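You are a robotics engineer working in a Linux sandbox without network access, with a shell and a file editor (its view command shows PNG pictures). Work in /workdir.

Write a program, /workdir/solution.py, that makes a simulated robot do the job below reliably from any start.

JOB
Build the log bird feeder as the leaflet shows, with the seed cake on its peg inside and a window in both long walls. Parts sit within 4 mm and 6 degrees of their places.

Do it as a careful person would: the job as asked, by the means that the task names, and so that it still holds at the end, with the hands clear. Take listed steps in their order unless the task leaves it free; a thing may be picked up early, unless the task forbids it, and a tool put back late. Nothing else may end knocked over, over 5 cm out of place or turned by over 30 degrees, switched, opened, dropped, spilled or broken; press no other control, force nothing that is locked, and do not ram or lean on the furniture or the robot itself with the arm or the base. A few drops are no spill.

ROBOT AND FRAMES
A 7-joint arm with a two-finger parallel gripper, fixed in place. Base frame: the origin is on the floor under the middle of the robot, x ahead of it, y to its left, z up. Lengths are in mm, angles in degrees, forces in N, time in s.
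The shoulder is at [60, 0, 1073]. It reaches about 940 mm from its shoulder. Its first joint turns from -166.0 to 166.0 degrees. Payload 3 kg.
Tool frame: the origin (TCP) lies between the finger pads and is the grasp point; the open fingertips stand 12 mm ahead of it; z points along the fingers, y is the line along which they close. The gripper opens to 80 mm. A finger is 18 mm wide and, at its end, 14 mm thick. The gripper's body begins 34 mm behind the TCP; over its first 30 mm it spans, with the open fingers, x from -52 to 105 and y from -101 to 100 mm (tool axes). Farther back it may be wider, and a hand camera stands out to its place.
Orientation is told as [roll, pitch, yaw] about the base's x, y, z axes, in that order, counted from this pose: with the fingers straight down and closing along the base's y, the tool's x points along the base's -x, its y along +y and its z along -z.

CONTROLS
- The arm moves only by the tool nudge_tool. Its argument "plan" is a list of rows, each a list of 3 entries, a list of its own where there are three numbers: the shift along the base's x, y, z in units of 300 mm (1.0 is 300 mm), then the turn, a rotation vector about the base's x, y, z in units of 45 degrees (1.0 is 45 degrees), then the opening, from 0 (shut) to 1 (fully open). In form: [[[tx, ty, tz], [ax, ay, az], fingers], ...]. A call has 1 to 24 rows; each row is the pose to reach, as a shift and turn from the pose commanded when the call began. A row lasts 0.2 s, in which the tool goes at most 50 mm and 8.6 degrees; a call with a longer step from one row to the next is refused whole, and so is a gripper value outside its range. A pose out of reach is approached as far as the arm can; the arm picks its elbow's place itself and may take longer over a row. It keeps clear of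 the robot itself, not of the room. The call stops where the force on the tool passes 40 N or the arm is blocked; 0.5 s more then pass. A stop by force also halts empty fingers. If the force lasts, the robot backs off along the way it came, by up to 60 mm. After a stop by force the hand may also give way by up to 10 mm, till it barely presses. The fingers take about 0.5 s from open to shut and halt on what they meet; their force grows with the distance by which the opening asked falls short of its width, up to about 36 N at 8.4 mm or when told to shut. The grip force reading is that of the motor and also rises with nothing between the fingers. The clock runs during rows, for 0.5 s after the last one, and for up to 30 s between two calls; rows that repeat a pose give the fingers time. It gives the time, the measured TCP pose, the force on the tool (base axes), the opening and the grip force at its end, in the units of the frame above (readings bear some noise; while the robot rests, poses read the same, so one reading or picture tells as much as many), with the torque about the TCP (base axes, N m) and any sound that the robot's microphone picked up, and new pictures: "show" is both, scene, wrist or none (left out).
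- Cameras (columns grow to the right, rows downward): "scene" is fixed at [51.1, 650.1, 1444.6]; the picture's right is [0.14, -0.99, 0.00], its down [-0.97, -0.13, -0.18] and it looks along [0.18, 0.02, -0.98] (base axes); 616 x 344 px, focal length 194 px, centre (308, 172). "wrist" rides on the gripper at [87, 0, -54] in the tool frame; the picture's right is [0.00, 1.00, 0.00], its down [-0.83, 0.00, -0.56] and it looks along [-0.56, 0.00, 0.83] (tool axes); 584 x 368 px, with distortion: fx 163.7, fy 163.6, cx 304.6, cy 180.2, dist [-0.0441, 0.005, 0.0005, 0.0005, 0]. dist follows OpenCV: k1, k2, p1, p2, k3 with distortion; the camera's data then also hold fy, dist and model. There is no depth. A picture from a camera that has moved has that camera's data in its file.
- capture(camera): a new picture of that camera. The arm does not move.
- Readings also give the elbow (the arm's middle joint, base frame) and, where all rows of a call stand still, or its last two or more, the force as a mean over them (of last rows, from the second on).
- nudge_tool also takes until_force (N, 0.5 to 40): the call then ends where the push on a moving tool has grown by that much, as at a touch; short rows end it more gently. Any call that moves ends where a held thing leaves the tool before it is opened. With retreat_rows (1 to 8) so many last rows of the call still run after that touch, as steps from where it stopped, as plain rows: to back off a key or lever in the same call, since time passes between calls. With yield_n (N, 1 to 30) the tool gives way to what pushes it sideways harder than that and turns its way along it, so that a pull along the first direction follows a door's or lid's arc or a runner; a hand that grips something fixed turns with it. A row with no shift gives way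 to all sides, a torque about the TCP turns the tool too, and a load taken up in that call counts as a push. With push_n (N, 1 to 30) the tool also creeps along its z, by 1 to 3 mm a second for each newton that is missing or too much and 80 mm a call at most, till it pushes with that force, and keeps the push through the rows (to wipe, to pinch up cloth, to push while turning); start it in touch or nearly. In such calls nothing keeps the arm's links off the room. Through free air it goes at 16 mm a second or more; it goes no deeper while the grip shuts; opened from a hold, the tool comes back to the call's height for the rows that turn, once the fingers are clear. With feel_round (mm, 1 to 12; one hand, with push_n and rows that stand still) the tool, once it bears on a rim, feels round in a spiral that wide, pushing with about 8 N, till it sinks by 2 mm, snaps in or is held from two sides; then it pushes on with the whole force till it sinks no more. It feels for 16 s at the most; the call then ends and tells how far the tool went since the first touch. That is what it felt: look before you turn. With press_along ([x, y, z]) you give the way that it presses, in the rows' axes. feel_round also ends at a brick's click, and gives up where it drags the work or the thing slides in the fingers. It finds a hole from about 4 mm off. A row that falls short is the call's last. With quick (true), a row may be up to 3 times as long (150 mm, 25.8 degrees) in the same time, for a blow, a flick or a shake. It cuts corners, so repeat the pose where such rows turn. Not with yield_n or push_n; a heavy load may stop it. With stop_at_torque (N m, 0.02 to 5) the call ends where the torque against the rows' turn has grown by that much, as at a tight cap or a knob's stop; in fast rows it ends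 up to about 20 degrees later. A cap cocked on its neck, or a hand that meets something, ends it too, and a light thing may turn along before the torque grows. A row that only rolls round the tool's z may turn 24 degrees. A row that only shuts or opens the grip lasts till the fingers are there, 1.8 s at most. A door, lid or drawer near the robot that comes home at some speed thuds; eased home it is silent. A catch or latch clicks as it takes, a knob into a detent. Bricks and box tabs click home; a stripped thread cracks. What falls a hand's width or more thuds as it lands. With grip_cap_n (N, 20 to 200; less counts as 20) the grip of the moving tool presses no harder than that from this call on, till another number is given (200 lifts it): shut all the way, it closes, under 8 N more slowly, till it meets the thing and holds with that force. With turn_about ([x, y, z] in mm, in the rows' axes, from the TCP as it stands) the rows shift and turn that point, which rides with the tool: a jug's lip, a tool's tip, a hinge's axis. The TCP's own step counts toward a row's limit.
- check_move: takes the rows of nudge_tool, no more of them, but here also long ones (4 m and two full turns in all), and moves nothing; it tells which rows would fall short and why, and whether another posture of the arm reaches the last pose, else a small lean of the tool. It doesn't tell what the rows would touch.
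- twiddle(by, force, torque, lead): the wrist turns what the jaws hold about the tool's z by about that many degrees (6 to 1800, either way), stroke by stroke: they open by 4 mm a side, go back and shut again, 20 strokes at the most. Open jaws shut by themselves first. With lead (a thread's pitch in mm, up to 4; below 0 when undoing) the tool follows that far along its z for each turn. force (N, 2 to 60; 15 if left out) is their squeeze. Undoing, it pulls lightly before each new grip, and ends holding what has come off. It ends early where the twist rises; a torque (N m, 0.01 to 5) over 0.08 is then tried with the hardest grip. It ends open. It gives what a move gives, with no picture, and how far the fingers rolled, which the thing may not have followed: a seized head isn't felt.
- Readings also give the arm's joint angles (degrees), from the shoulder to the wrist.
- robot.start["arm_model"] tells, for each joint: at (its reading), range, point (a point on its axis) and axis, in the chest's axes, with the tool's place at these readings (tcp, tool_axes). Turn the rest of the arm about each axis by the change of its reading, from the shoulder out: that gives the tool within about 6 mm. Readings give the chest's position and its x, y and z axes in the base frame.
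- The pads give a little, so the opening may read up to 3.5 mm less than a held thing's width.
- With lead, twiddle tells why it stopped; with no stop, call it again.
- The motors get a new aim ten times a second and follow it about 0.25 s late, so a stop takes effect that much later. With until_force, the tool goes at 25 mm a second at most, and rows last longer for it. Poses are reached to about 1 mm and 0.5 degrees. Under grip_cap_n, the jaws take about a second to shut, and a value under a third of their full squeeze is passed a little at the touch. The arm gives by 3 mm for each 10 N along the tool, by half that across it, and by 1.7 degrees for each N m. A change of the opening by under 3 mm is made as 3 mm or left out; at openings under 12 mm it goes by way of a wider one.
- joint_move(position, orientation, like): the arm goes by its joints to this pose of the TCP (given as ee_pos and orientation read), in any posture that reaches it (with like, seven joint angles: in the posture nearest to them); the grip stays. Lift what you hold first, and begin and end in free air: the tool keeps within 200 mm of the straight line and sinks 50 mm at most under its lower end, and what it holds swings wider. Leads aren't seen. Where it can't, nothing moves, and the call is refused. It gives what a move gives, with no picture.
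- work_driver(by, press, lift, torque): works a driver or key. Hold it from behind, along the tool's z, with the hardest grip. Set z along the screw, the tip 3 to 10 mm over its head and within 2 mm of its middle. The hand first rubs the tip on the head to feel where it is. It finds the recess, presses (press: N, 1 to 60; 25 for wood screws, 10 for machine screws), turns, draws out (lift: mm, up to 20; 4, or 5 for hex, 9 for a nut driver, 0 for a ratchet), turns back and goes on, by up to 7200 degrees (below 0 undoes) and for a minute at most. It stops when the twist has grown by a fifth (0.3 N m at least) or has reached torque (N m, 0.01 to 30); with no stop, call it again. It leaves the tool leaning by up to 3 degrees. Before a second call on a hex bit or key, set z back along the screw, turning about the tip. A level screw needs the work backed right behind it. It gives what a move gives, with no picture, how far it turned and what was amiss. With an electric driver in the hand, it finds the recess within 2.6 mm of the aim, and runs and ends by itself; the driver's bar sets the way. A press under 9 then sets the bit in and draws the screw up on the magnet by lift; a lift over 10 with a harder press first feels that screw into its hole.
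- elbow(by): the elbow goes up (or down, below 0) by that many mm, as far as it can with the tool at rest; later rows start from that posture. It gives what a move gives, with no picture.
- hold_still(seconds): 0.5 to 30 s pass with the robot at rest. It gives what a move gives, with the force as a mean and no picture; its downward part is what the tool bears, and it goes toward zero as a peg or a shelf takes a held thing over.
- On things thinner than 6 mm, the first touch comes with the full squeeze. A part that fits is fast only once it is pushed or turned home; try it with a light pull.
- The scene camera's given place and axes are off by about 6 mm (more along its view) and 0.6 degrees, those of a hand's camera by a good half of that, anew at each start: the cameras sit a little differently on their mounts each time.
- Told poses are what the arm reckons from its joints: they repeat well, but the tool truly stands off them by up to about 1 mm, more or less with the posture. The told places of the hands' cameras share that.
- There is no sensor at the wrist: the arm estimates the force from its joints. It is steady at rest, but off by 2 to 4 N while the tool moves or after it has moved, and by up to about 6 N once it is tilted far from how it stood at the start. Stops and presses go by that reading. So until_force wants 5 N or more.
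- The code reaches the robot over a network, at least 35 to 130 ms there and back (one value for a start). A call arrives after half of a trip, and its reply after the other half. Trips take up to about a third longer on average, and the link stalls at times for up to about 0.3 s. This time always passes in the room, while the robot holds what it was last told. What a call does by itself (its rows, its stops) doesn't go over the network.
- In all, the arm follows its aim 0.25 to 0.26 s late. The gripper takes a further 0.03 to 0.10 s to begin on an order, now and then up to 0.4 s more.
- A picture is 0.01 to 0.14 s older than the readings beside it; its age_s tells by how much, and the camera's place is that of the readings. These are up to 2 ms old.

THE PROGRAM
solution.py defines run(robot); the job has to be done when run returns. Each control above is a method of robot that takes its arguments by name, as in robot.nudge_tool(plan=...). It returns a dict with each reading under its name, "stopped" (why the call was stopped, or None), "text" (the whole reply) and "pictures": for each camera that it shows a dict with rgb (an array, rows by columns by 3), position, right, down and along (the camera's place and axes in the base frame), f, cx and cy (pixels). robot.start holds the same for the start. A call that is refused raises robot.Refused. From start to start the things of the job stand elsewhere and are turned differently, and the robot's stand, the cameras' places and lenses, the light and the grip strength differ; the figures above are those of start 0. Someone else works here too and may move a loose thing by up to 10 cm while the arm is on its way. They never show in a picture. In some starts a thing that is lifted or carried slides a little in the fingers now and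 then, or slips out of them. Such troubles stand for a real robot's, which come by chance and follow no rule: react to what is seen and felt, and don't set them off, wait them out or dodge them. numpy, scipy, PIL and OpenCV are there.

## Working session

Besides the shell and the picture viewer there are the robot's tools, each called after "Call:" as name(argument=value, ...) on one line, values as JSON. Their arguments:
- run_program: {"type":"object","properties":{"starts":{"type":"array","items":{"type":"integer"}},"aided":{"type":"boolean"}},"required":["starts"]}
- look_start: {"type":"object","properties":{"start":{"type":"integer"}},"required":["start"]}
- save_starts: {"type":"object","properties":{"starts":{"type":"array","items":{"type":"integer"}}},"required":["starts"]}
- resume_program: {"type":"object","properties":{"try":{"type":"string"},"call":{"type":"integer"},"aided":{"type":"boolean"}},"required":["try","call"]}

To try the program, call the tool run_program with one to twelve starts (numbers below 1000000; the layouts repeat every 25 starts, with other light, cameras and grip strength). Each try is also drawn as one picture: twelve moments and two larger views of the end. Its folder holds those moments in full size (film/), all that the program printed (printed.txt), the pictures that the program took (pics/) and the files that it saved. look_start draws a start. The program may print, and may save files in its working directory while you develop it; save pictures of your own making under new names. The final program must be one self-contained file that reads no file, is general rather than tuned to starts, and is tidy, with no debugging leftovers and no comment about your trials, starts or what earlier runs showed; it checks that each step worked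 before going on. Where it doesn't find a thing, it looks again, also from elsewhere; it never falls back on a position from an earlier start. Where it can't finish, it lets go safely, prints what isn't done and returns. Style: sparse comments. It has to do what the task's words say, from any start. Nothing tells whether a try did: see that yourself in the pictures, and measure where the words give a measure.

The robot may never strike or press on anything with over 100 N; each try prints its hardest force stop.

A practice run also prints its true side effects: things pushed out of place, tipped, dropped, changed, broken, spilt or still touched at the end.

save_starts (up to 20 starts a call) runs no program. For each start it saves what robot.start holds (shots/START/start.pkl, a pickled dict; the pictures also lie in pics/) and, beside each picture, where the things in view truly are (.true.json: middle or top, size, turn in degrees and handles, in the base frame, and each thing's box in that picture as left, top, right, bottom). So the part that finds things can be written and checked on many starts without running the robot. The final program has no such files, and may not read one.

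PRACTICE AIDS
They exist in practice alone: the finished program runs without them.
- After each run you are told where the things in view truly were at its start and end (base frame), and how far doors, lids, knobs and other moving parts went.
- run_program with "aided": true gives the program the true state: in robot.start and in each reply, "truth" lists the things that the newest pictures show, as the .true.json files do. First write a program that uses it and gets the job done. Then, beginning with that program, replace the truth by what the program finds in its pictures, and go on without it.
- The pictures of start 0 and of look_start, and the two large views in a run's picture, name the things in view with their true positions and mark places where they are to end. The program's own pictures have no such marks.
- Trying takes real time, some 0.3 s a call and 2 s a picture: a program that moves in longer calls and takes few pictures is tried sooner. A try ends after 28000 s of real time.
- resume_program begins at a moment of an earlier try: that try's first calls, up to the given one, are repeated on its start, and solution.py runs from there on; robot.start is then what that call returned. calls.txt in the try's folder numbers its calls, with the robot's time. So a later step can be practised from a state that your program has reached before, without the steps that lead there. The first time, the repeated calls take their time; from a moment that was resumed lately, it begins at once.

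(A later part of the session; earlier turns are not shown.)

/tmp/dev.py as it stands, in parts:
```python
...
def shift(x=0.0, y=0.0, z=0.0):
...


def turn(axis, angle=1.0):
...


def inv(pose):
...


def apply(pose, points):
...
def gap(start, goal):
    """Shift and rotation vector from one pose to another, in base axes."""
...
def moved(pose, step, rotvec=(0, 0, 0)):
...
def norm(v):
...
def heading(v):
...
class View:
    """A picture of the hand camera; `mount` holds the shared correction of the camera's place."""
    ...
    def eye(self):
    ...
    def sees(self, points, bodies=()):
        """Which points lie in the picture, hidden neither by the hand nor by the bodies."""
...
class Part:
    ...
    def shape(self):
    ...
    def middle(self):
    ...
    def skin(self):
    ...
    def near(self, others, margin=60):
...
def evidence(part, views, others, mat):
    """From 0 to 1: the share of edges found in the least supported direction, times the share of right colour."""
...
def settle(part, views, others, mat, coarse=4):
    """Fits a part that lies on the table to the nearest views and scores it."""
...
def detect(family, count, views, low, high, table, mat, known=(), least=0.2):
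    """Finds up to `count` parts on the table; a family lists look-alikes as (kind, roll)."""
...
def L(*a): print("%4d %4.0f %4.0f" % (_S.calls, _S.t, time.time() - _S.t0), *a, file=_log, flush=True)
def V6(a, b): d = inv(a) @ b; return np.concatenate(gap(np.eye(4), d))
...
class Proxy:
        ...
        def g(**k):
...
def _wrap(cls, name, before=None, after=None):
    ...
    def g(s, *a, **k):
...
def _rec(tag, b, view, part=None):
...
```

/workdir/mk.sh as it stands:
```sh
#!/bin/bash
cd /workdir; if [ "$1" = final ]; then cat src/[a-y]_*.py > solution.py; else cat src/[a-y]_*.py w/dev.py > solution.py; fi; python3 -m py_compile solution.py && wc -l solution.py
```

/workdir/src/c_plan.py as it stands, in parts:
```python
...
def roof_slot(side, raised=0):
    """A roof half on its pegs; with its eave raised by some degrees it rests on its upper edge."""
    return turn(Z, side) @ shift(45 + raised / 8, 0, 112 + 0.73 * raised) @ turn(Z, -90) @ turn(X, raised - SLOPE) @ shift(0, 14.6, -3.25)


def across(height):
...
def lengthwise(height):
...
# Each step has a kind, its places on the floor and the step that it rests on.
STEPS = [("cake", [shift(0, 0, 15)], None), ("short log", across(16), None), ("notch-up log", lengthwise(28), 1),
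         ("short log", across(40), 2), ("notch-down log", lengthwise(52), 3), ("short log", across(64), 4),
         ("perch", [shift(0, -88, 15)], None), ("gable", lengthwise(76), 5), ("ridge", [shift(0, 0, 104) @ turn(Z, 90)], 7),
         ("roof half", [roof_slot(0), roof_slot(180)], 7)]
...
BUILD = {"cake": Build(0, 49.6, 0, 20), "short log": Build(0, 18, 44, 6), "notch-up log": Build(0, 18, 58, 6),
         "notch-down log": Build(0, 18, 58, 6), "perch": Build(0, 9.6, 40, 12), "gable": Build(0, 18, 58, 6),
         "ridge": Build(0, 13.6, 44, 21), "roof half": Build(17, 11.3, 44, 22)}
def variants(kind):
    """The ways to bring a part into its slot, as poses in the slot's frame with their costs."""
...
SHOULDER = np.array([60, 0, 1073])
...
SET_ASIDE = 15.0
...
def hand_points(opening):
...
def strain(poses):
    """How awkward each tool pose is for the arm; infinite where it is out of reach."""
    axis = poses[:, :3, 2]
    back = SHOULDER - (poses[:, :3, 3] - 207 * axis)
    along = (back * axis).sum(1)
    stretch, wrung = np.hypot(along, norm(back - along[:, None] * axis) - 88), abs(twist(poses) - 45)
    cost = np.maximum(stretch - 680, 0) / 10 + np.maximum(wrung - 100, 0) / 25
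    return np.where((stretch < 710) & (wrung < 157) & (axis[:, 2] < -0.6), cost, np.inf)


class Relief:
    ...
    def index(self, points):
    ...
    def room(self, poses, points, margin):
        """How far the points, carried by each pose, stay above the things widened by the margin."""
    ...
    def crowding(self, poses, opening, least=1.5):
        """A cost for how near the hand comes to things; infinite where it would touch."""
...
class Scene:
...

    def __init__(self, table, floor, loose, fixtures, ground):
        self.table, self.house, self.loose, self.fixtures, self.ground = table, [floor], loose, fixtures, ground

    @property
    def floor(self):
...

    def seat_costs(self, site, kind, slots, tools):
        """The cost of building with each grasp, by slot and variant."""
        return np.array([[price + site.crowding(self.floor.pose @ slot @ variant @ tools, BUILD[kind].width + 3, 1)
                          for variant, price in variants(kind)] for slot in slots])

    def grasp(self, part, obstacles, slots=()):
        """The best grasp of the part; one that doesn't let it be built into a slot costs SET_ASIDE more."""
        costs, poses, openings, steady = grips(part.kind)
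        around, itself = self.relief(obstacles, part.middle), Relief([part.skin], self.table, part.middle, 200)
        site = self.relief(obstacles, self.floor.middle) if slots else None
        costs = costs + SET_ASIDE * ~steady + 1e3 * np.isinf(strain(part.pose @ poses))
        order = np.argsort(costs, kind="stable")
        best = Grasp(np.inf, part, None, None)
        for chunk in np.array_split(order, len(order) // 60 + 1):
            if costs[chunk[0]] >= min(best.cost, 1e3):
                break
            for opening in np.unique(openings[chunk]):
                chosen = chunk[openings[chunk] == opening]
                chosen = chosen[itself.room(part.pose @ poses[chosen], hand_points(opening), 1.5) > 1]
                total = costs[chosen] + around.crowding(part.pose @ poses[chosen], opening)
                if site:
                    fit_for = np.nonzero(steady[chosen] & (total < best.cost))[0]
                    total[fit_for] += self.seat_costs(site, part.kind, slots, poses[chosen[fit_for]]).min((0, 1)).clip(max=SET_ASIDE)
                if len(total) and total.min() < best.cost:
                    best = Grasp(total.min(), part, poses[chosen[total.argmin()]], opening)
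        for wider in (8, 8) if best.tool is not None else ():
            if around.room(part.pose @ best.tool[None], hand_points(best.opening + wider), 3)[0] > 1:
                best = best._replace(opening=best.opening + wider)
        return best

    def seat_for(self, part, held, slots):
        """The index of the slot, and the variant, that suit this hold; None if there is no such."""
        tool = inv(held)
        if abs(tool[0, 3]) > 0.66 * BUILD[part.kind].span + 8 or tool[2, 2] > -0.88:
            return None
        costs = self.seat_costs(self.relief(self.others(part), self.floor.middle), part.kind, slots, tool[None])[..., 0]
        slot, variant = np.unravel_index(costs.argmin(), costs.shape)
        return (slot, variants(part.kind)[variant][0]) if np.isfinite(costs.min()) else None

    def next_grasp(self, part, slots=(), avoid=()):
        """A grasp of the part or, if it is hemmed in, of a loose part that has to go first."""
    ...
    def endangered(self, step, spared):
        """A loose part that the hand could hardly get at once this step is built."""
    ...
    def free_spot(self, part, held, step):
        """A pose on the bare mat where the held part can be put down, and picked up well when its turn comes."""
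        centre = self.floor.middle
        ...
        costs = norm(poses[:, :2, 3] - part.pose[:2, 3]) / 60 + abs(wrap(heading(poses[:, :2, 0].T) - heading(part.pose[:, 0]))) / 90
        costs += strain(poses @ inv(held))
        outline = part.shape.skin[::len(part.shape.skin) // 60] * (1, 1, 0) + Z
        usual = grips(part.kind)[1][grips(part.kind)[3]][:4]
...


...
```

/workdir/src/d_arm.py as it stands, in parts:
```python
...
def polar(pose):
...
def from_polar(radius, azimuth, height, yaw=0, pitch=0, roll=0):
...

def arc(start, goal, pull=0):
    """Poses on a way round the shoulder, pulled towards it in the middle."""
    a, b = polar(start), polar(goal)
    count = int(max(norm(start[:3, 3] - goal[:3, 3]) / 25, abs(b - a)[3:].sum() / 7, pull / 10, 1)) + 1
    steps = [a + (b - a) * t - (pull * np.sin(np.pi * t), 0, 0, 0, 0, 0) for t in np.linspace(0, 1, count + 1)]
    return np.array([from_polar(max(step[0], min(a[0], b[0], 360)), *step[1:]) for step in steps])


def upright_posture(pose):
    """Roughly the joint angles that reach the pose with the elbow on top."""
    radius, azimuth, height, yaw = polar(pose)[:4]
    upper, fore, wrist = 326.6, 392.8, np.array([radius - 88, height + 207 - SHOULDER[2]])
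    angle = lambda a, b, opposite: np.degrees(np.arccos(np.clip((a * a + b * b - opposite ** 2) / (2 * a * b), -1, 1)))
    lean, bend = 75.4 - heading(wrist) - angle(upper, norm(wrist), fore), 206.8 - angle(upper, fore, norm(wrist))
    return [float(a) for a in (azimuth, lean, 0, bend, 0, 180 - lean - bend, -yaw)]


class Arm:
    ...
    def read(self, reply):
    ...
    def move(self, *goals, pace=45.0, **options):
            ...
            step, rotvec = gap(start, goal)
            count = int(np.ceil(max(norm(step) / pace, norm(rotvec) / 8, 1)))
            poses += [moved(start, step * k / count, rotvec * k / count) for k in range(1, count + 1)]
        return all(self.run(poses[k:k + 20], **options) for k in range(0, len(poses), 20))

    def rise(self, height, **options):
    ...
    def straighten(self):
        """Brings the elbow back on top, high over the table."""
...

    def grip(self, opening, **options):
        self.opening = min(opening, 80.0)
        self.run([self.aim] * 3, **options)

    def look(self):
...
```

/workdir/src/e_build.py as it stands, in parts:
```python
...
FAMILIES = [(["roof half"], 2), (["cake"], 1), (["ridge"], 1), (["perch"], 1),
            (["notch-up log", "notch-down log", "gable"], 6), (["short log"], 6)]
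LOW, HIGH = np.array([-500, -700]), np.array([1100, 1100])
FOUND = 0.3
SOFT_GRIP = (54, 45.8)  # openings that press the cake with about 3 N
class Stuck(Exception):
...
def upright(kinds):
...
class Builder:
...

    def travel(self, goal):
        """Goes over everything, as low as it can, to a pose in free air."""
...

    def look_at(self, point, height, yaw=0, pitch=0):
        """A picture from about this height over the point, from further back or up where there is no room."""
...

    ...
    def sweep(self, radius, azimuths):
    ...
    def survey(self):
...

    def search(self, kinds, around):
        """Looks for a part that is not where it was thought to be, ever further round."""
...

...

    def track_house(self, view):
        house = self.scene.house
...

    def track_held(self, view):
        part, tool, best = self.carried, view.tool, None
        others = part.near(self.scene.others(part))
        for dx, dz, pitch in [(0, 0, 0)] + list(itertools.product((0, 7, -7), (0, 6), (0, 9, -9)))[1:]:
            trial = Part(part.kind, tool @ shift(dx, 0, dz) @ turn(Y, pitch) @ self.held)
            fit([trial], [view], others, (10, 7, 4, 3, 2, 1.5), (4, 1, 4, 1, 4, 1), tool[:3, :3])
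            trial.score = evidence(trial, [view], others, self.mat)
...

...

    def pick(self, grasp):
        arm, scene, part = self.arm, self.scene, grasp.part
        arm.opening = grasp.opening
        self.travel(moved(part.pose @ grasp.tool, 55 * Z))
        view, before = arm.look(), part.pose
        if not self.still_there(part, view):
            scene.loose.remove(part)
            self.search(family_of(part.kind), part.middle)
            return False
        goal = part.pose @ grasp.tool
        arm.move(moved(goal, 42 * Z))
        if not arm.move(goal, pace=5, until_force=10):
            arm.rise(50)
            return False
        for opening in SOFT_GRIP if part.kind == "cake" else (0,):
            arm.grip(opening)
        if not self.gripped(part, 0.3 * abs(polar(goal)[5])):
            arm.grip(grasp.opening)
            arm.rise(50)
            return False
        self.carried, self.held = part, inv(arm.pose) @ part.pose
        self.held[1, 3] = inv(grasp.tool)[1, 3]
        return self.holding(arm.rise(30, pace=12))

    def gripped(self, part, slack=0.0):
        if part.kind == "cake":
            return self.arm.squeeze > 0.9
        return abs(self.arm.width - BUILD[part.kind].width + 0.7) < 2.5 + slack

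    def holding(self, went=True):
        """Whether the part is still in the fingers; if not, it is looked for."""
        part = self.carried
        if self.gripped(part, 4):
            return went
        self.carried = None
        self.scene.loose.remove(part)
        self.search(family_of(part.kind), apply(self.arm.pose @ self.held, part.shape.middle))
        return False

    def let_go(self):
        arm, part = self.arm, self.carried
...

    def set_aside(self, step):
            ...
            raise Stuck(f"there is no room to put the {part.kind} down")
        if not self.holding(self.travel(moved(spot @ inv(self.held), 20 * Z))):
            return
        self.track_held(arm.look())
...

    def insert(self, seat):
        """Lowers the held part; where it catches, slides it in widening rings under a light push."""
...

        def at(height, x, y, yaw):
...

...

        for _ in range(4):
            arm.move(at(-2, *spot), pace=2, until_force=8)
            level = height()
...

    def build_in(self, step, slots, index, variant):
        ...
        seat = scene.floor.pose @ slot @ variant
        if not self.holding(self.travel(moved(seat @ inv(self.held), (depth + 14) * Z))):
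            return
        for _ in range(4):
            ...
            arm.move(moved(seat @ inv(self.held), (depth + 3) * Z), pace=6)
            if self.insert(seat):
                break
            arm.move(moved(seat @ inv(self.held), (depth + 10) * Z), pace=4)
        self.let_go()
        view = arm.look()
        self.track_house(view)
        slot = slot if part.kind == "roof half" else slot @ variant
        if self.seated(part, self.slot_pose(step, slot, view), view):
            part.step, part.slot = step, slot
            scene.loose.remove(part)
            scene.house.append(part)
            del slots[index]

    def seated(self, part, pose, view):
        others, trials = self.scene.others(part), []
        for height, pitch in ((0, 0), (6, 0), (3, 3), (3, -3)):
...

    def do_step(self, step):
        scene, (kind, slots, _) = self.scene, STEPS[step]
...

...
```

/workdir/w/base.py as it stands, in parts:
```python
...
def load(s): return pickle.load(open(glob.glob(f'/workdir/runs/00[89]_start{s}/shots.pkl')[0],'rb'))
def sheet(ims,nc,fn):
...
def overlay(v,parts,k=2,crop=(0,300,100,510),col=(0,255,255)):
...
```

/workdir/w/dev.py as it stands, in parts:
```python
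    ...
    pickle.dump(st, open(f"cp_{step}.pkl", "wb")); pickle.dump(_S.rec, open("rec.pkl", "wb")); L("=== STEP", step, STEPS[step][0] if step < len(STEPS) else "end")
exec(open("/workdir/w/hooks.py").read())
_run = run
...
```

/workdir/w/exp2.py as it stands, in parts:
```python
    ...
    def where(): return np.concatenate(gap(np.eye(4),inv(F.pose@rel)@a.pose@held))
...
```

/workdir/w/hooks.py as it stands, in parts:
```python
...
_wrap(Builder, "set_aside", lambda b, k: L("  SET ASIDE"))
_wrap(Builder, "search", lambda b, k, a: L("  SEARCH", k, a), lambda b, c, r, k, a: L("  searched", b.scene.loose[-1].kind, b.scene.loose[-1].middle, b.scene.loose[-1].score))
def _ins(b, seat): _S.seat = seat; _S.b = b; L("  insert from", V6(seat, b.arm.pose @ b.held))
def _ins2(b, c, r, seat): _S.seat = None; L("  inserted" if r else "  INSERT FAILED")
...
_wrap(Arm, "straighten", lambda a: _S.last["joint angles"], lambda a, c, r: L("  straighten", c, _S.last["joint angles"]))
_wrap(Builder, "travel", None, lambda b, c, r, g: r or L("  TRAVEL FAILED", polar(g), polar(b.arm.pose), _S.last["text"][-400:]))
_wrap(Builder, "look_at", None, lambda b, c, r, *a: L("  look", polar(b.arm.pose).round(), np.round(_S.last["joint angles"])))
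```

```bash
cd /workdir; cat runs/023_start6/log.txt runs/023_start1/log.txt
```

```text
50 765 0 0 0 r 215.0 stretch 162 wr 215 row 17: the arm would meet the robot's body; short by 3.0 mm
50 765 90 0 0 r 207.5 stretch 156 wr 207 
50 765 170 0 0 r 207.5 stretch 156 wr 208 
50 765 0 -20 0 r 230.0 stretch 163 wr 159 row 17: the arm would meet the robot's body; short by 7.0 mm
50 765 90 0 -12 r 222.5 stretch 155 wr 179 row 18: the arm would meet the robot's body; short by 8.0 mm
50 765 90 0 -24 r 245.0 stretch 174 wr 161 row 17: the arm would meet the robot's body; short by 6.0 mm
50 765 90 20 -12 r 222.5 stretch 159 wr 192 row 19: the arm would meet the robot's body; short by 6.0 mm
50 765 90 20 -24 r 245.0 stretch 169 wr 173 row 18: the arm would meet the robot's body; short by 5.0 mm
50 765 90 -20 -24 r 245.0 stretch 169 wr 173 row 18: the arm would meet the robot's body; short by 12.0 m
50 765 -90 0 12 r 230.0 stretch 160 wr 187 row 18: the arm would meet the robot's body; short by 9.0 mm
50 765 -90 0 24 r 237.5 stretch 171 wr 153 row 17: the arm would meet the robot's body; short by 3.0 mm
50 890 0 0 0 r 275.0 stretch 189 wr 275 row 13: the arm would meet the robot's body; short by 9.0 mm
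50 890 90 0 0 r 275.0 stretch 189 wr 275 row 15: the arm would meet the robot's body; short by 7.0 mm
50 890 170 0 0 r 275.0 stretch 189 wr 275 row 19: the arm would meet the robot's body; short by 7.0 mm
50 890 0 -20 0 r 312.5 stretch 160 wr 242 row 11: joint 4 at its end (1 is at the shoulder); short by 
50 890 90 0 -12 r 305.0 stretch 176 wr 262 row 15: joint 4 at its end (1 is at the shoulder); short by 
50 890 90 0 -24 r 215.0 stretch 59 wr 131 row 18: joint 4, 5 at its end (1 is at the shoulder); short 
50 890 90 20 -12 r 305.0 stretch 184 wr 271 row 16: joint 4 at its end (1 is at the shoulder); short by 
50 890 90 20 -24 r 312.5 stretch 157 wr 237 row 15: joint 4 at its end (1 is at the shoulder); short by 
50 890 90 -20 -24 r 290.0 stretch 135 wr 216 row 15: joint 4 at its end (1 is at the shoulder); short by 
50 890 -90 0 12 r 305.0 stretch 176 wr 262 row 15: joint 4 at its end (1 is at the shoulder); short by 
50 890 -90 0 24 r 222.5 stretch 65 wr 138 row 18: joint 4, 5 at its end (1 is at the shoulder); short 
0 765 0 0 0 r 207.5 stretch 156 wr 208 
0 765 90 0 0 r 207.5 stretch 156 wr 208 
0 765 170 0 0 r 207.5 stretch 156 wr 208 
0 765 0 -20 0 r 230.0 stretch 163 wr 159 row 17: the arm would meet the robot's body; short by 9.0 mm
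0 765 90 0 -12 r 222.5 stretch 155 wr 179 row 18: the arm would meet the robot's body; short by 5.0 mm
0 765 90 0 -24 r 245.0 stretch 174 wr 161 row 17: the arm would meet the robot's body; short by 3.0 mm
0 765 90 20 -12 r 222.5 stretch 159 wr 192 row 19: the arm would meet the robot's body; short by 5.0 mm
0 765 90 20 -24 r 245.0 stretch 169 wr 173 row 18: the arm would meet the robot's body; short by 3.0 mm
0 765 90 -20 -24 r 237.5 stretch 164 wr 166 row 19: joint 4, 7 at its end (1 is at the shoulder); short 
0 765 -90 0 12 r 215.0 stretch 151 wr 172 row 18: the arm would meet the robot's body; short by 11.0 m
0 765 -90 0 24 r 237.5 stretch 171 wr 153 row 18: the arm would meet the robot's body; short by 7.0 mm
0 890 0 0 0 r 260.0 stretch 174 wr 260 row 14: joint 4 at its end (1 is at the shoulder); short by 
0 890 90 0 0 r 260.0 stretch 174 wr 260 row 16: joint 4 at its end (1 is at the shoulder); short by 
0 890 170 0 0 r 275.0 stretch 189 wr 275 row 19: the arm would meet the robot's body; short by 9.0 mm
0 890 0 -20 0 r 312.5 stretch 160 wr 242 row 12: joint 4 at its end (1 is at the shoulder); short by 
0 890 90 0 -12 r 297.5 stretch 168 wr 254 row 15: joint 4 at its end (1 is at the shoulder); short by 
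0 890 90 0 -24 r 215.0 stretch 59 wr 131 row 18: joint 4, 5 at its end (1 is at the shoulder); short 
0 890 90 20 -12 r 305.0 stretch 184 wr 271 row 16: joint 4 at its end (1 is at the shoulder); short by 
0 890 90 20 -24 r 260.0 stretch 107 wr 187 row 16: the arm would meet the robot's body; short by 15.0 m
0 890 90 -20 -24 r 290.0 stretch 135 wr 216 row 15: joint 4 at its end (1 is at the shoulder); short by 
0 890 -90 0 12 r 297.5 stretch 168 wr 254 row 15: joint 4 at its end (1 is at the shoulder); short by 
0 890 -90 0 24 r 215.0 stretch 59 wr 131 row 18: joint 4, 5 at its end (1 is at the shoulder); short 
```

```bash
cd /workdir; cat > w/show.py <<'EOF'
"""show.py RUN i j ... : overlays of recorded fits (no indices: list them)"""
from base import *
import sys
def records(run):
    folder=glob.glob(f'/workdir/runs/{run}*')[0]
    rec=pickle.load(open(folder+'/rec.pkl','rb')); start,replies=pickle.load(open(folder+'/replies.pkl','rb'))
    caps=[o['pictures']['wrist'] for n,k,o in replies if n=='capture']
    pics=sorted(glob.glob(folder+'/pics/*_wrist.png'),key=lambda f:int(os.path.basename(f).split('_')[0]))[-len(caps):]
    def get(i):
        r=rec[i]; p=dict(caps[r['pic']-1]); p['rgb']=cv2.imread(pics[r['pic']-1])[:,:,::-1].copy()
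        return r,View(p,r['tool'],r['width'],r['mount']),[Part(k,q) for k,q,_ in r['parts']]
    return rec,get
if __name__=='__main__':
    rec,get=records(sys.argv[1])
    if len(sys.argv)==2: print(' | '.join('%d %s %s'%(i,r['tag'],''.join(k[:7] for k,_,w in r['parts'] if w=='me')) for i,r in enumerate(rec)))
    else:
        K=float(os.environ.get('K',2)); crop=tuple(map(int,os.environ.get('C','20,300,140,470').split(','))); ims=[]
        for i in map(int,sys.argv[2:]):
            r,v,P=get(i); ims.append(overlay(v,P if not os.environ.get('RAW') else [],K,crop))
        sheet(ims,min(len(ims),int(os.environ.get('N',2))),'/workdir/w/a.png')
EOF
cd w; python3 show.py 022 | cut -c1-600; K=3 C=90,300,200,410 python3 show.py 022 1 2 3 5
```

```text
0 there cake | 1 there cake | 2 held cake | 3 slot cake | 4 slot  | 5 seated cake | 6 there short l | 7 held short l | 8 slot short l | 9 slot  | 10 seated short l | 11 there short l | 12 held short l | 13 slot short l | 14 slot  | 15 seated short l | 16 there notch-u | 17 held notch-u | 18 slot notch-u | 19 slot  | 20 seated notch-u | 21 there notch-u | 22 held notch-u | 23 slot notch-u | 24 slot  | 25 seated notch-u | 26 there short l | 27 held short l | 28 slot short l | 29 slot  | 30 seated short l | 31 there short l | 32 held short l | 33 slot short l | 34 slot  | 35 seated short l | 36 t
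```

View /workdir/w/a.png

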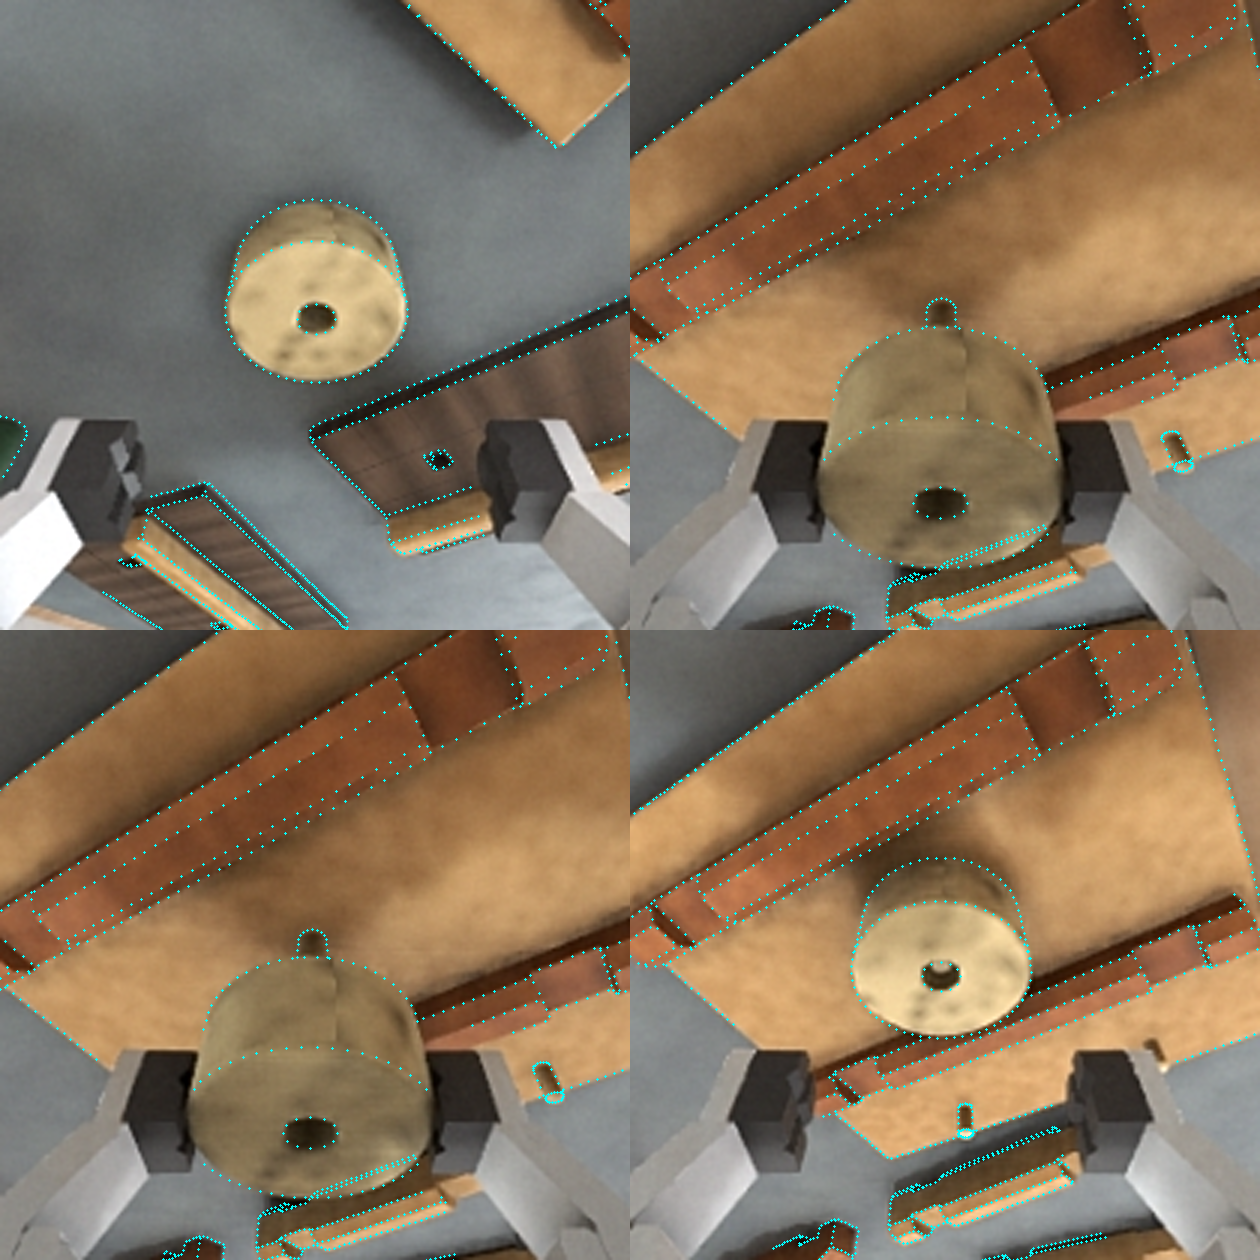

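```bash
cd /workdir; python3 - <<'EOF'
p='/workdir/src/c_plan.py'; s=open(p).read()
s=s.replace("112 + 0.73 * raised","113.6 + 0.73 * raised")
s=s.replace('''("short log", across(16), None), ("notch-up log", lengthwise(28), 1),
         ("short log", across(40), 2), ("notch-down log", lengthwise(52), 3), ("short log", across(64), 4),
         ("perch", [shift(0, -88, 15)], None), ("gable", lengthwise(76), 5), ("ridge", [shift(0, 0, 104) @ turn(Z, 90)], 7),''','''("short log", across(16.2), None), ("notch-up log", lengthwise(28.5), 1),
         ("short log", across(40.7), 2), ("notch-down log", lengthwise(53), 3), ("short log", across(65.2), 4),
         ("perch", [shift(0, -88, 15)], None), ("gable", lengthwise(77.5), 5), ("ridge", [shift(0, 0, 106) @ turn(Z, 90)], 7),''')
s=s.replace('''    cost = np.maximum(stretch - 680, 0) / 10 + np.maximum(wrung - 100, 0) / 25
    return np.where((stretch < 710) & (wrung < 157)''','''    cost = np.maximum(abs(stretch - 460) - 220, 0) / 10 + np.maximum(wrung - 100, 0) / 25
    return np.where((stretch > 190) & (stretch < 710) & (wrung < 157)''')
s=s.replace('''fixtures, ground

    @property''','''fixtures, ground
        self.failed = []

    @property''')
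s=s.replace('''    def seat_costs(self, site, kind, slots, tools):
        """The cost of building with each grasp, by slot and variant."""
        return np.array([[price + site.crowding(self.floor.pose @ slot @ variant @ tools, BUILD[kind].width + 3, 1)
                          for variant, price in variants(kind)] for slot in slots])
''','''    def doubt(self, poses):
        """A cost for tool poses like those that the hand has failed at."""
        return sum(6.0 * (norm(poses[:, :3, 3] - pose[:3, 3]) < 20) * ((poses[:, :3, :3] * pose[:3, :3]).sum((1, 2)) > 2.992)
                   for pose in self.failed)

    def seat_costs(self, site, kind, slots, tools):
        """The cost of building with each grasp, by slot and variant."""
        cost = lambda poses: site.crowding(poses, BUILD[kind].width + 3, 1) + self.doubt(poses)
        return np.array([[price + cost(self.floor.pose @ slot @ variant @ tools) for variant, price in variants(kind)] for slot in slots])
''')
s=s.replace("1e3 * np.isinf(strain(part.pose @ poses))","1e3 * np.isinf(strain(part.pose @ poses)) + self.doubt(part.pose @ poses)")
open(p,'w').write(s)

p='/workdir/src/d_arm.py'; s=open(p).read()
a=s.index("def arc("); b=s.index("def upright_posture")
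s=s[:a]+'''def arc(start, goal, pull=0):
    """Poses a row apart on a way round the shoulder, pulled towards it in the middle."""
    a, b = polar(start), polar(goal)

    def poses(count):
        steps = [a + (b - a) * t - (pull * np.sin(np.pi * t), 0, 0, 0, 0, 0) for t in np.linspace(0, 1, count + 1)]
        return np.array([from_polar(max(step[0], min(a[0], b[0], 360)), *step[1:]) for step in steps])

    return poses(int(10.5 * max(rows_between(*pair) for pair in itertools.pairwise(poses(10)))) + 1)


def rows_between(start, goal, pace=45):
    step, rotvec = gap(start, goal)
    return max(norm(step) / pace, norm(rotvec) / 8)


'''+s[b:]
s=s.replace('''            count = int(np.ceil(max(norm(step) / pace, norm(rotvec) / 8, 1)))
''','''            count = int(rows_between(start, goal, pace)) + 1
''')
s=s.replace("poses[k:k + 20], **options) for k in range(0, len(poses), 20))","poses[k:k + 24], **options) for k in range(0, len(poses), 24))")
s=s.replace('''        self.run([self.aim] * 3, **options)
''','''        for _ in range(3):
            self.run([self.aim] * 3)
            if not self.stopped:
                return
''').replace("def grip(self, opening, **options):","def grip(self, opening):")
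open(p,'w').write(s)

p='/workdir/src/e_build.py'; s=open(p).read()
a=s.index("    def travel("); b=s.index("    def look_at(")
s=s[:a]+'''    def route(self, goal):
        """A way over everything, as low as it can be, to a pose in free air."""
        arm, points = self.arm, hand_points(max(self.arm.opening, self.arm.width))[::2]
        if self.carried:
            points = np.vstack([points, apply(self.held, self.carried.shape.skin[::4])])
        relief = self.scene.relief(self.scene.others(self.carried), (arm.aim[:3, 3] + goal[:3, 3]) / 2, extent=800, cell=4.0)
        options = []
        for pull in (0, 40, 100, 200):
            path = arc(arm.aim, goal, pull)
            clear = (path[:, 2, 3] - relief.room(path, points, 20)).max() + 14
            path[:, 2, 3] = np.linspace(max(arm.aim[2, 3], clear), max(goal[2, 3], clear), len(path))
            options.append((clear + pull / 4 + 100 * np.isinf(strain(path)).sum(), path))
        path = min(options, key=lambda option: option[0])[1]
        lift = [path[0]] * 2 if path[0, 2, 3] > arm.aim[2, 3] + 1 else []
        drop = [path[-1], goal] if path[-1, 2, 3] > goal[2, 3] + 1 else []
        return *lift, *path[1:], *drop

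    def travel(self, goal):
        arm = self.arm
        if arm.move(*self.route(goal)):
            return True
        if arm.stopped:
            return False
        arm.straighten()
        return arm.move(*self.route(goal))

'''+s[b:]
a=s.index("    def search("); b=s.index("    def track_house(")
s=s[:a]+'''    def missing(self):
        have = [p.kind for p in self.scene.others(None)]
        lacking = [(kinds, count - sum(kind in kinds for kind in have)) for kinds, count in FAMILIES]
        return [(kinds, count) for kinds, count in lacking if count > 0]

    def search(self, around):
        """Looks for the parts that are not where they were thought to be, ever further round."""
        scene, views, facing = self.scene, [], heading(self.scene.floor.middle - SHOULDER)
        for height, yaw, spread in ((190, 0, 220), (230, 70, 320), (0, 0, 1000)):
            if height:
                views.append(self.look_at(around, height, yaw))
                self.review(views[-1], 260)
            else:
                views += self.sweep(540, np.linspace(facing - 50, min(facing + 70, 100), 7))
            low, high = np.maximum(around[:2] - spread, LOW), np.minimum(around[:2] + spread, HIGH)
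            for kinds, count in self.missing():
                scene.loose += detect(upright(kinds), count, views, low, high, scene.table, self.mat, scene.others(None), FOUND + 0.1)
            if not self.missing():
                return

    def still_there(self, part, view):
        """Refits a loose part to the picture; False if it isn't there."""
        trial = settle(Part(part.kind, part.pose), [view], self.scene.others(part), self.mat)
        if trial.score > FOUND:
            part.pose, part.score = trial.pose, trial.score
        return trial.score > FOUND

    def review(self, view, radius):
        """Forgets the loose parts that should show well in this picture and don't."""
        scene, gone = self.scene, []
        for part in [p for p in scene.loose if p is not self.carried and norm(p.middle - view.eye) < radius]:
            others, spots = scene.others(part), part.skin[::40]
            if len(view.sees(spots, part.near(others))) > 0.7 * len(spots) and view.eye[2] - scene.table > 0.5 * norm(part.middle - view.eye):
                if evidence(part, [view], others, self.mat) < FOUND and not self.still_there(part, view):
                    gone.append(part)
        scene.loose = [p for p in scene.loose if p not in gone]
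        return gone

'''+s[b:]
s=s.replace('''        others = part.near(self.scene.others(part))
        for dx''','''        others = part.near(self.scene.others(part))
        slack = (0.02 if part.kind == "cake" else 4, 1, 4, 1, 4, 1)
        for dx''').replace("(10, 7, 4, 3, 2, 1.5), (4, 1, 4, 1, 4, 1), tool","(10, 7, 4, 3, 2, 1.5), slack, tool")
a=s.index("    def pick("); b=s.index("    def gripped(")
s=s[:a]+'''    def pick(self, grasp):
        """Takes the part up; False if it has to be planned anew."""
        arm, scene, part = self.arm, self.scene, grasp.part
        arm.opening, planned = grasp.opening, part.pose @ grasp.tool
        if not self.travel(moved(planned, 55 * Z)):
            return self.back_off(planned, part.middle)
        view = arm.look()
        if not self.still_there(part, view):
            scene.loose.remove(part)
        gone = self.review(view, 230) if part in scene.loose else [part]
        if gone:
            self.search(gone[0].middle)
            return False
        goal = part.pose @ grasp.tool
        if rows_between(planned, goal, 12) > 0.5:
            return False
        if not (arm.move(moved(goal, 40 * Z)) and arm.move(goal, pace=5, until_force=10)):
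            return self.back_off(planned, part.middle)
        for opening in SOFT_GRIP if part.kind == "cake" else (0,):
            arm.grip(opening)
        if not self.gripped(part, 0.3 * abs(polar(goal)[5])):
            arm.grip(grasp.opening)
            return self.back_off(planned, part.middle)
        self.carried, self.held = part, inv(arm.pose) @ part.pose
        self.held[1, 3] = inv(grasp.tool)[1, 3]
        arm.rise(30, pace=12)
        return self.holding()

    def back_off(self, pose, around):
        """After a failed approach: notes the pose, gets clear and looks at what lies around."""
        self.scene.failed.append(pose)
        self.arm.rise(50)
        if self.review(self.look_at(around, 170), 280):
            self.search(around)
        return False

'''+s[b:]
a=s.index("    def holding("); b=s.index("    def let_go(")
s=s[:a]+'''    def holding(self):
        """Whether the part is still in the fingers; if not, it is looked for."""
        part = self.carried
        if self.gripped(part, 4):
            return True
        self.carried = None
        self.scene.loose.remove(part)
        self.arm.rise(40)
        self.search(apply(self.arm.pose @ self.held, part.shape.middle))
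        return False

    def carry(self, pose, height):
        """Brings the held part to this height over a pose; False if it didn't get there."""
        arrived = self.travel(moved(pose @ inv(self.held), height * Z))
        if self.holding() and not arrived:
            self.scene.failed.append(pose @ inv(self.held))
            self.arm.rise(30)
        return arrived and self.carried is not None

'''+s[b:]
s=s.replace('''        if not self.holding(self.travel(moved(spot @ inv(self.held), 20 * Z))):
''','''        if not self.carry(spot, 20):
''')
s=s.replace('''        if not self.holding(self.travel(moved(seat @ inv(self.held), (depth + 14) * Z))):
''','''        if not self.carry(seat, depth + 14):
''')
s=s.replace('''            if self.insert(seat):
                break
            arm.move(moved(seat @ inv(self.held), (depth + 10) * Z), pace=4)
        self.let_go()
''','''            if self.insert(seat):
                break
            arm.move(moved(seat @ inv(self.held), (depth + 10) * Z), pace=4)
            if not self.holding():
                return
        else:
            scene.failed.append(seat @ inv(self.held))
            return
        square = scene.floor.pose @ slot @ variant @ inv(self.held)
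        square[2, 3] = arm.pose[2, 3] + 0.3
        arm.move(square, pace=1.5)
        self.let_go()
''')
s=s.replace('''            del slots[index]
''','''            del slots[index]
        if arm.swivel > 25:
            arm.straighten()
''')
s=s.replace("        for _ in range(4):\n            view = arm.look()","        for _ in range(3):\n            view = arm.look()")
a=s.index("    def do_step(")
s=s[:a]+'''    def choose(self, step, slots):
        """The next grasp, and whether its part is to be built in rather than moved out of the way."""
        scene, kind = self.scene, STEPS[step][0]
        if not any(p.kind == kind for p in scene.loose):
            self.search(scene.floor.middle)
        parts = [p for p in scene.loose if p.kind == kind]
        if not parts:
            raise Stuck(f"no {kind} was found")
        grasps = [scene.grasp(p, scene.others(p), slots) for p in parts]
        if all(g.tool is None for g in grasps):
            grasps = [scene.next_grasp(p, slots) for p in parts]
        grasp = min(grasps, key=lambda g: g.cost + norm(g.part.middle - scene.floor.middle) / 80)
        if grasp.tool is None:
            raise Stuck(f"the hand can't get at a {kind}")
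        urgent = scene.endangered(step, grasp.part)
        rescue = scene.next_grasp(urgent) if urgent else None
        return (rescue, False) if rescue and rescue.tool is not None else (grasp, grasp.part.kind == kind)

    def do_step(self, step):
        slots, wanted = list(STEPS[step][1]), False
        for _ in range(20):
            if not self.carried:
                grasp, wanted = self.choose(step, slots)
                if not self.pick(grasp):
                    continue
            seat = self.scene.seat_for(self.carried, self.held, slots) if wanted else None
            if seat:
                self.build_in(step, slots, *seat)
            else:
                self.set_aside(step)
            if not slots:
                return
        raise Stuck(f"the {STEPS[step][0]} would not go in")

    def build(self):
        for step in range(len(STEPS)):
            self.do_step(step)
        self.arm.rise(120)


def run(robot):
    builder = Builder(robot)
    try:
        builder.survey()
        builder.build()
    except Stuck as reason:
        print("Not finished:", reason)
'''
open(p,'w').write(s)
p='/workdir/src/c_plan.py'; s=open(p).read()
s=s.replace("if np.isfinite(costs.min()) else None","if costs.min() < SET_ASIDE else None")
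s=s.replace("        costs += strain(poses @ inv(held))\n","        costs += strain(poses @ inv(held)) + self.doubt(poses @ inv(held))\n")
open(p,'w').write(s)
p='/workdir/w/hooks.py'; s=open(p).read()
a=s.index('_wrap(Builder, "search"'); b=s.index("def _ins(")
s=s[:a]+'''_wrap(Builder, "search", lambda b, a: (L("  SEARCH", b.missing(), a), list(b.scene.loose))[1], lambda b, c, r, a: L("  SEARCHED", [(p.kind, p.middle, round(p.score, 2), p.pose[2, :3]) for p in b.scene.loose if p not in c], "missing", b.missing()))
_wrap(Builder, "review", None, lambda b, c, r, v, k: r and (L("  GONE", [(p.kind, p.middle) for p in r]), _rec("gone", b, v)))
_wrap(Builder, "back_off", lambda b, p, a: L("  BACK OFF", V6(p, b.arm.pose), b.arm.width))
'''+s[b:]
s=s.replace('''L("  look", polar(b.arm.pose).round(), np.round(_S.last["joint angles"]))''','None')
s=s.replace('''_S.last["text"][-400:]''','''_S.last["joint angles"], [_S.last[k] for k in _S.last if "reach" in k]''')
open(p,'w').write(s)
EOF
cat > w/sum.sh <<'EOF'
#!/bin/bash
# sum.sh RUN: the notable lines of each try
for d in /workdir/runs/$1_*; do echo "## $(basename $d) $(grep '=== STEP' $d/log.txt | tail -1 | cut -c1-40) rings $(grep -c ' ring ' $d/log.txt) | $(tail -1 $d/log.txt)"; grep -E 'STOP|FAILED|NOT SEATED|ASIDE|SEARCH|GONE|BACK OFF|SOUND|False|Error|SLID|DRAG|ROLL|CHECK|MOVED' $d/log.txt | sed 's/; the commanded pose is now the measured one//' | cut -c1-${W:-190} | head -${H:-14}; done
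EOF
chmod +x w/sum.sh; cat >> w/hooks.py <<'EOF'
_wrap(Builder, "track_held", lambda b, v: b.held, lambda b, c, r, v: (abs(V6(c, b.held)).max() > 2.5 or b.carried.score < 0.4) and L("  SLID", b.carried.kind, "%.2f" % b.carried.score, V6(c, b.held)))
EOF
./mk.sh; OMP_NUM_THREADS=1 python3 w/replay.py 019 30 | head -5
```

```text
1473 solution.py
real 6 s, 6 pictures
end (14, 'joint_move')
         1666394 function calls (1653914 primitive calls) in 8.323 seconds

   Ordered by: cumulative time
```

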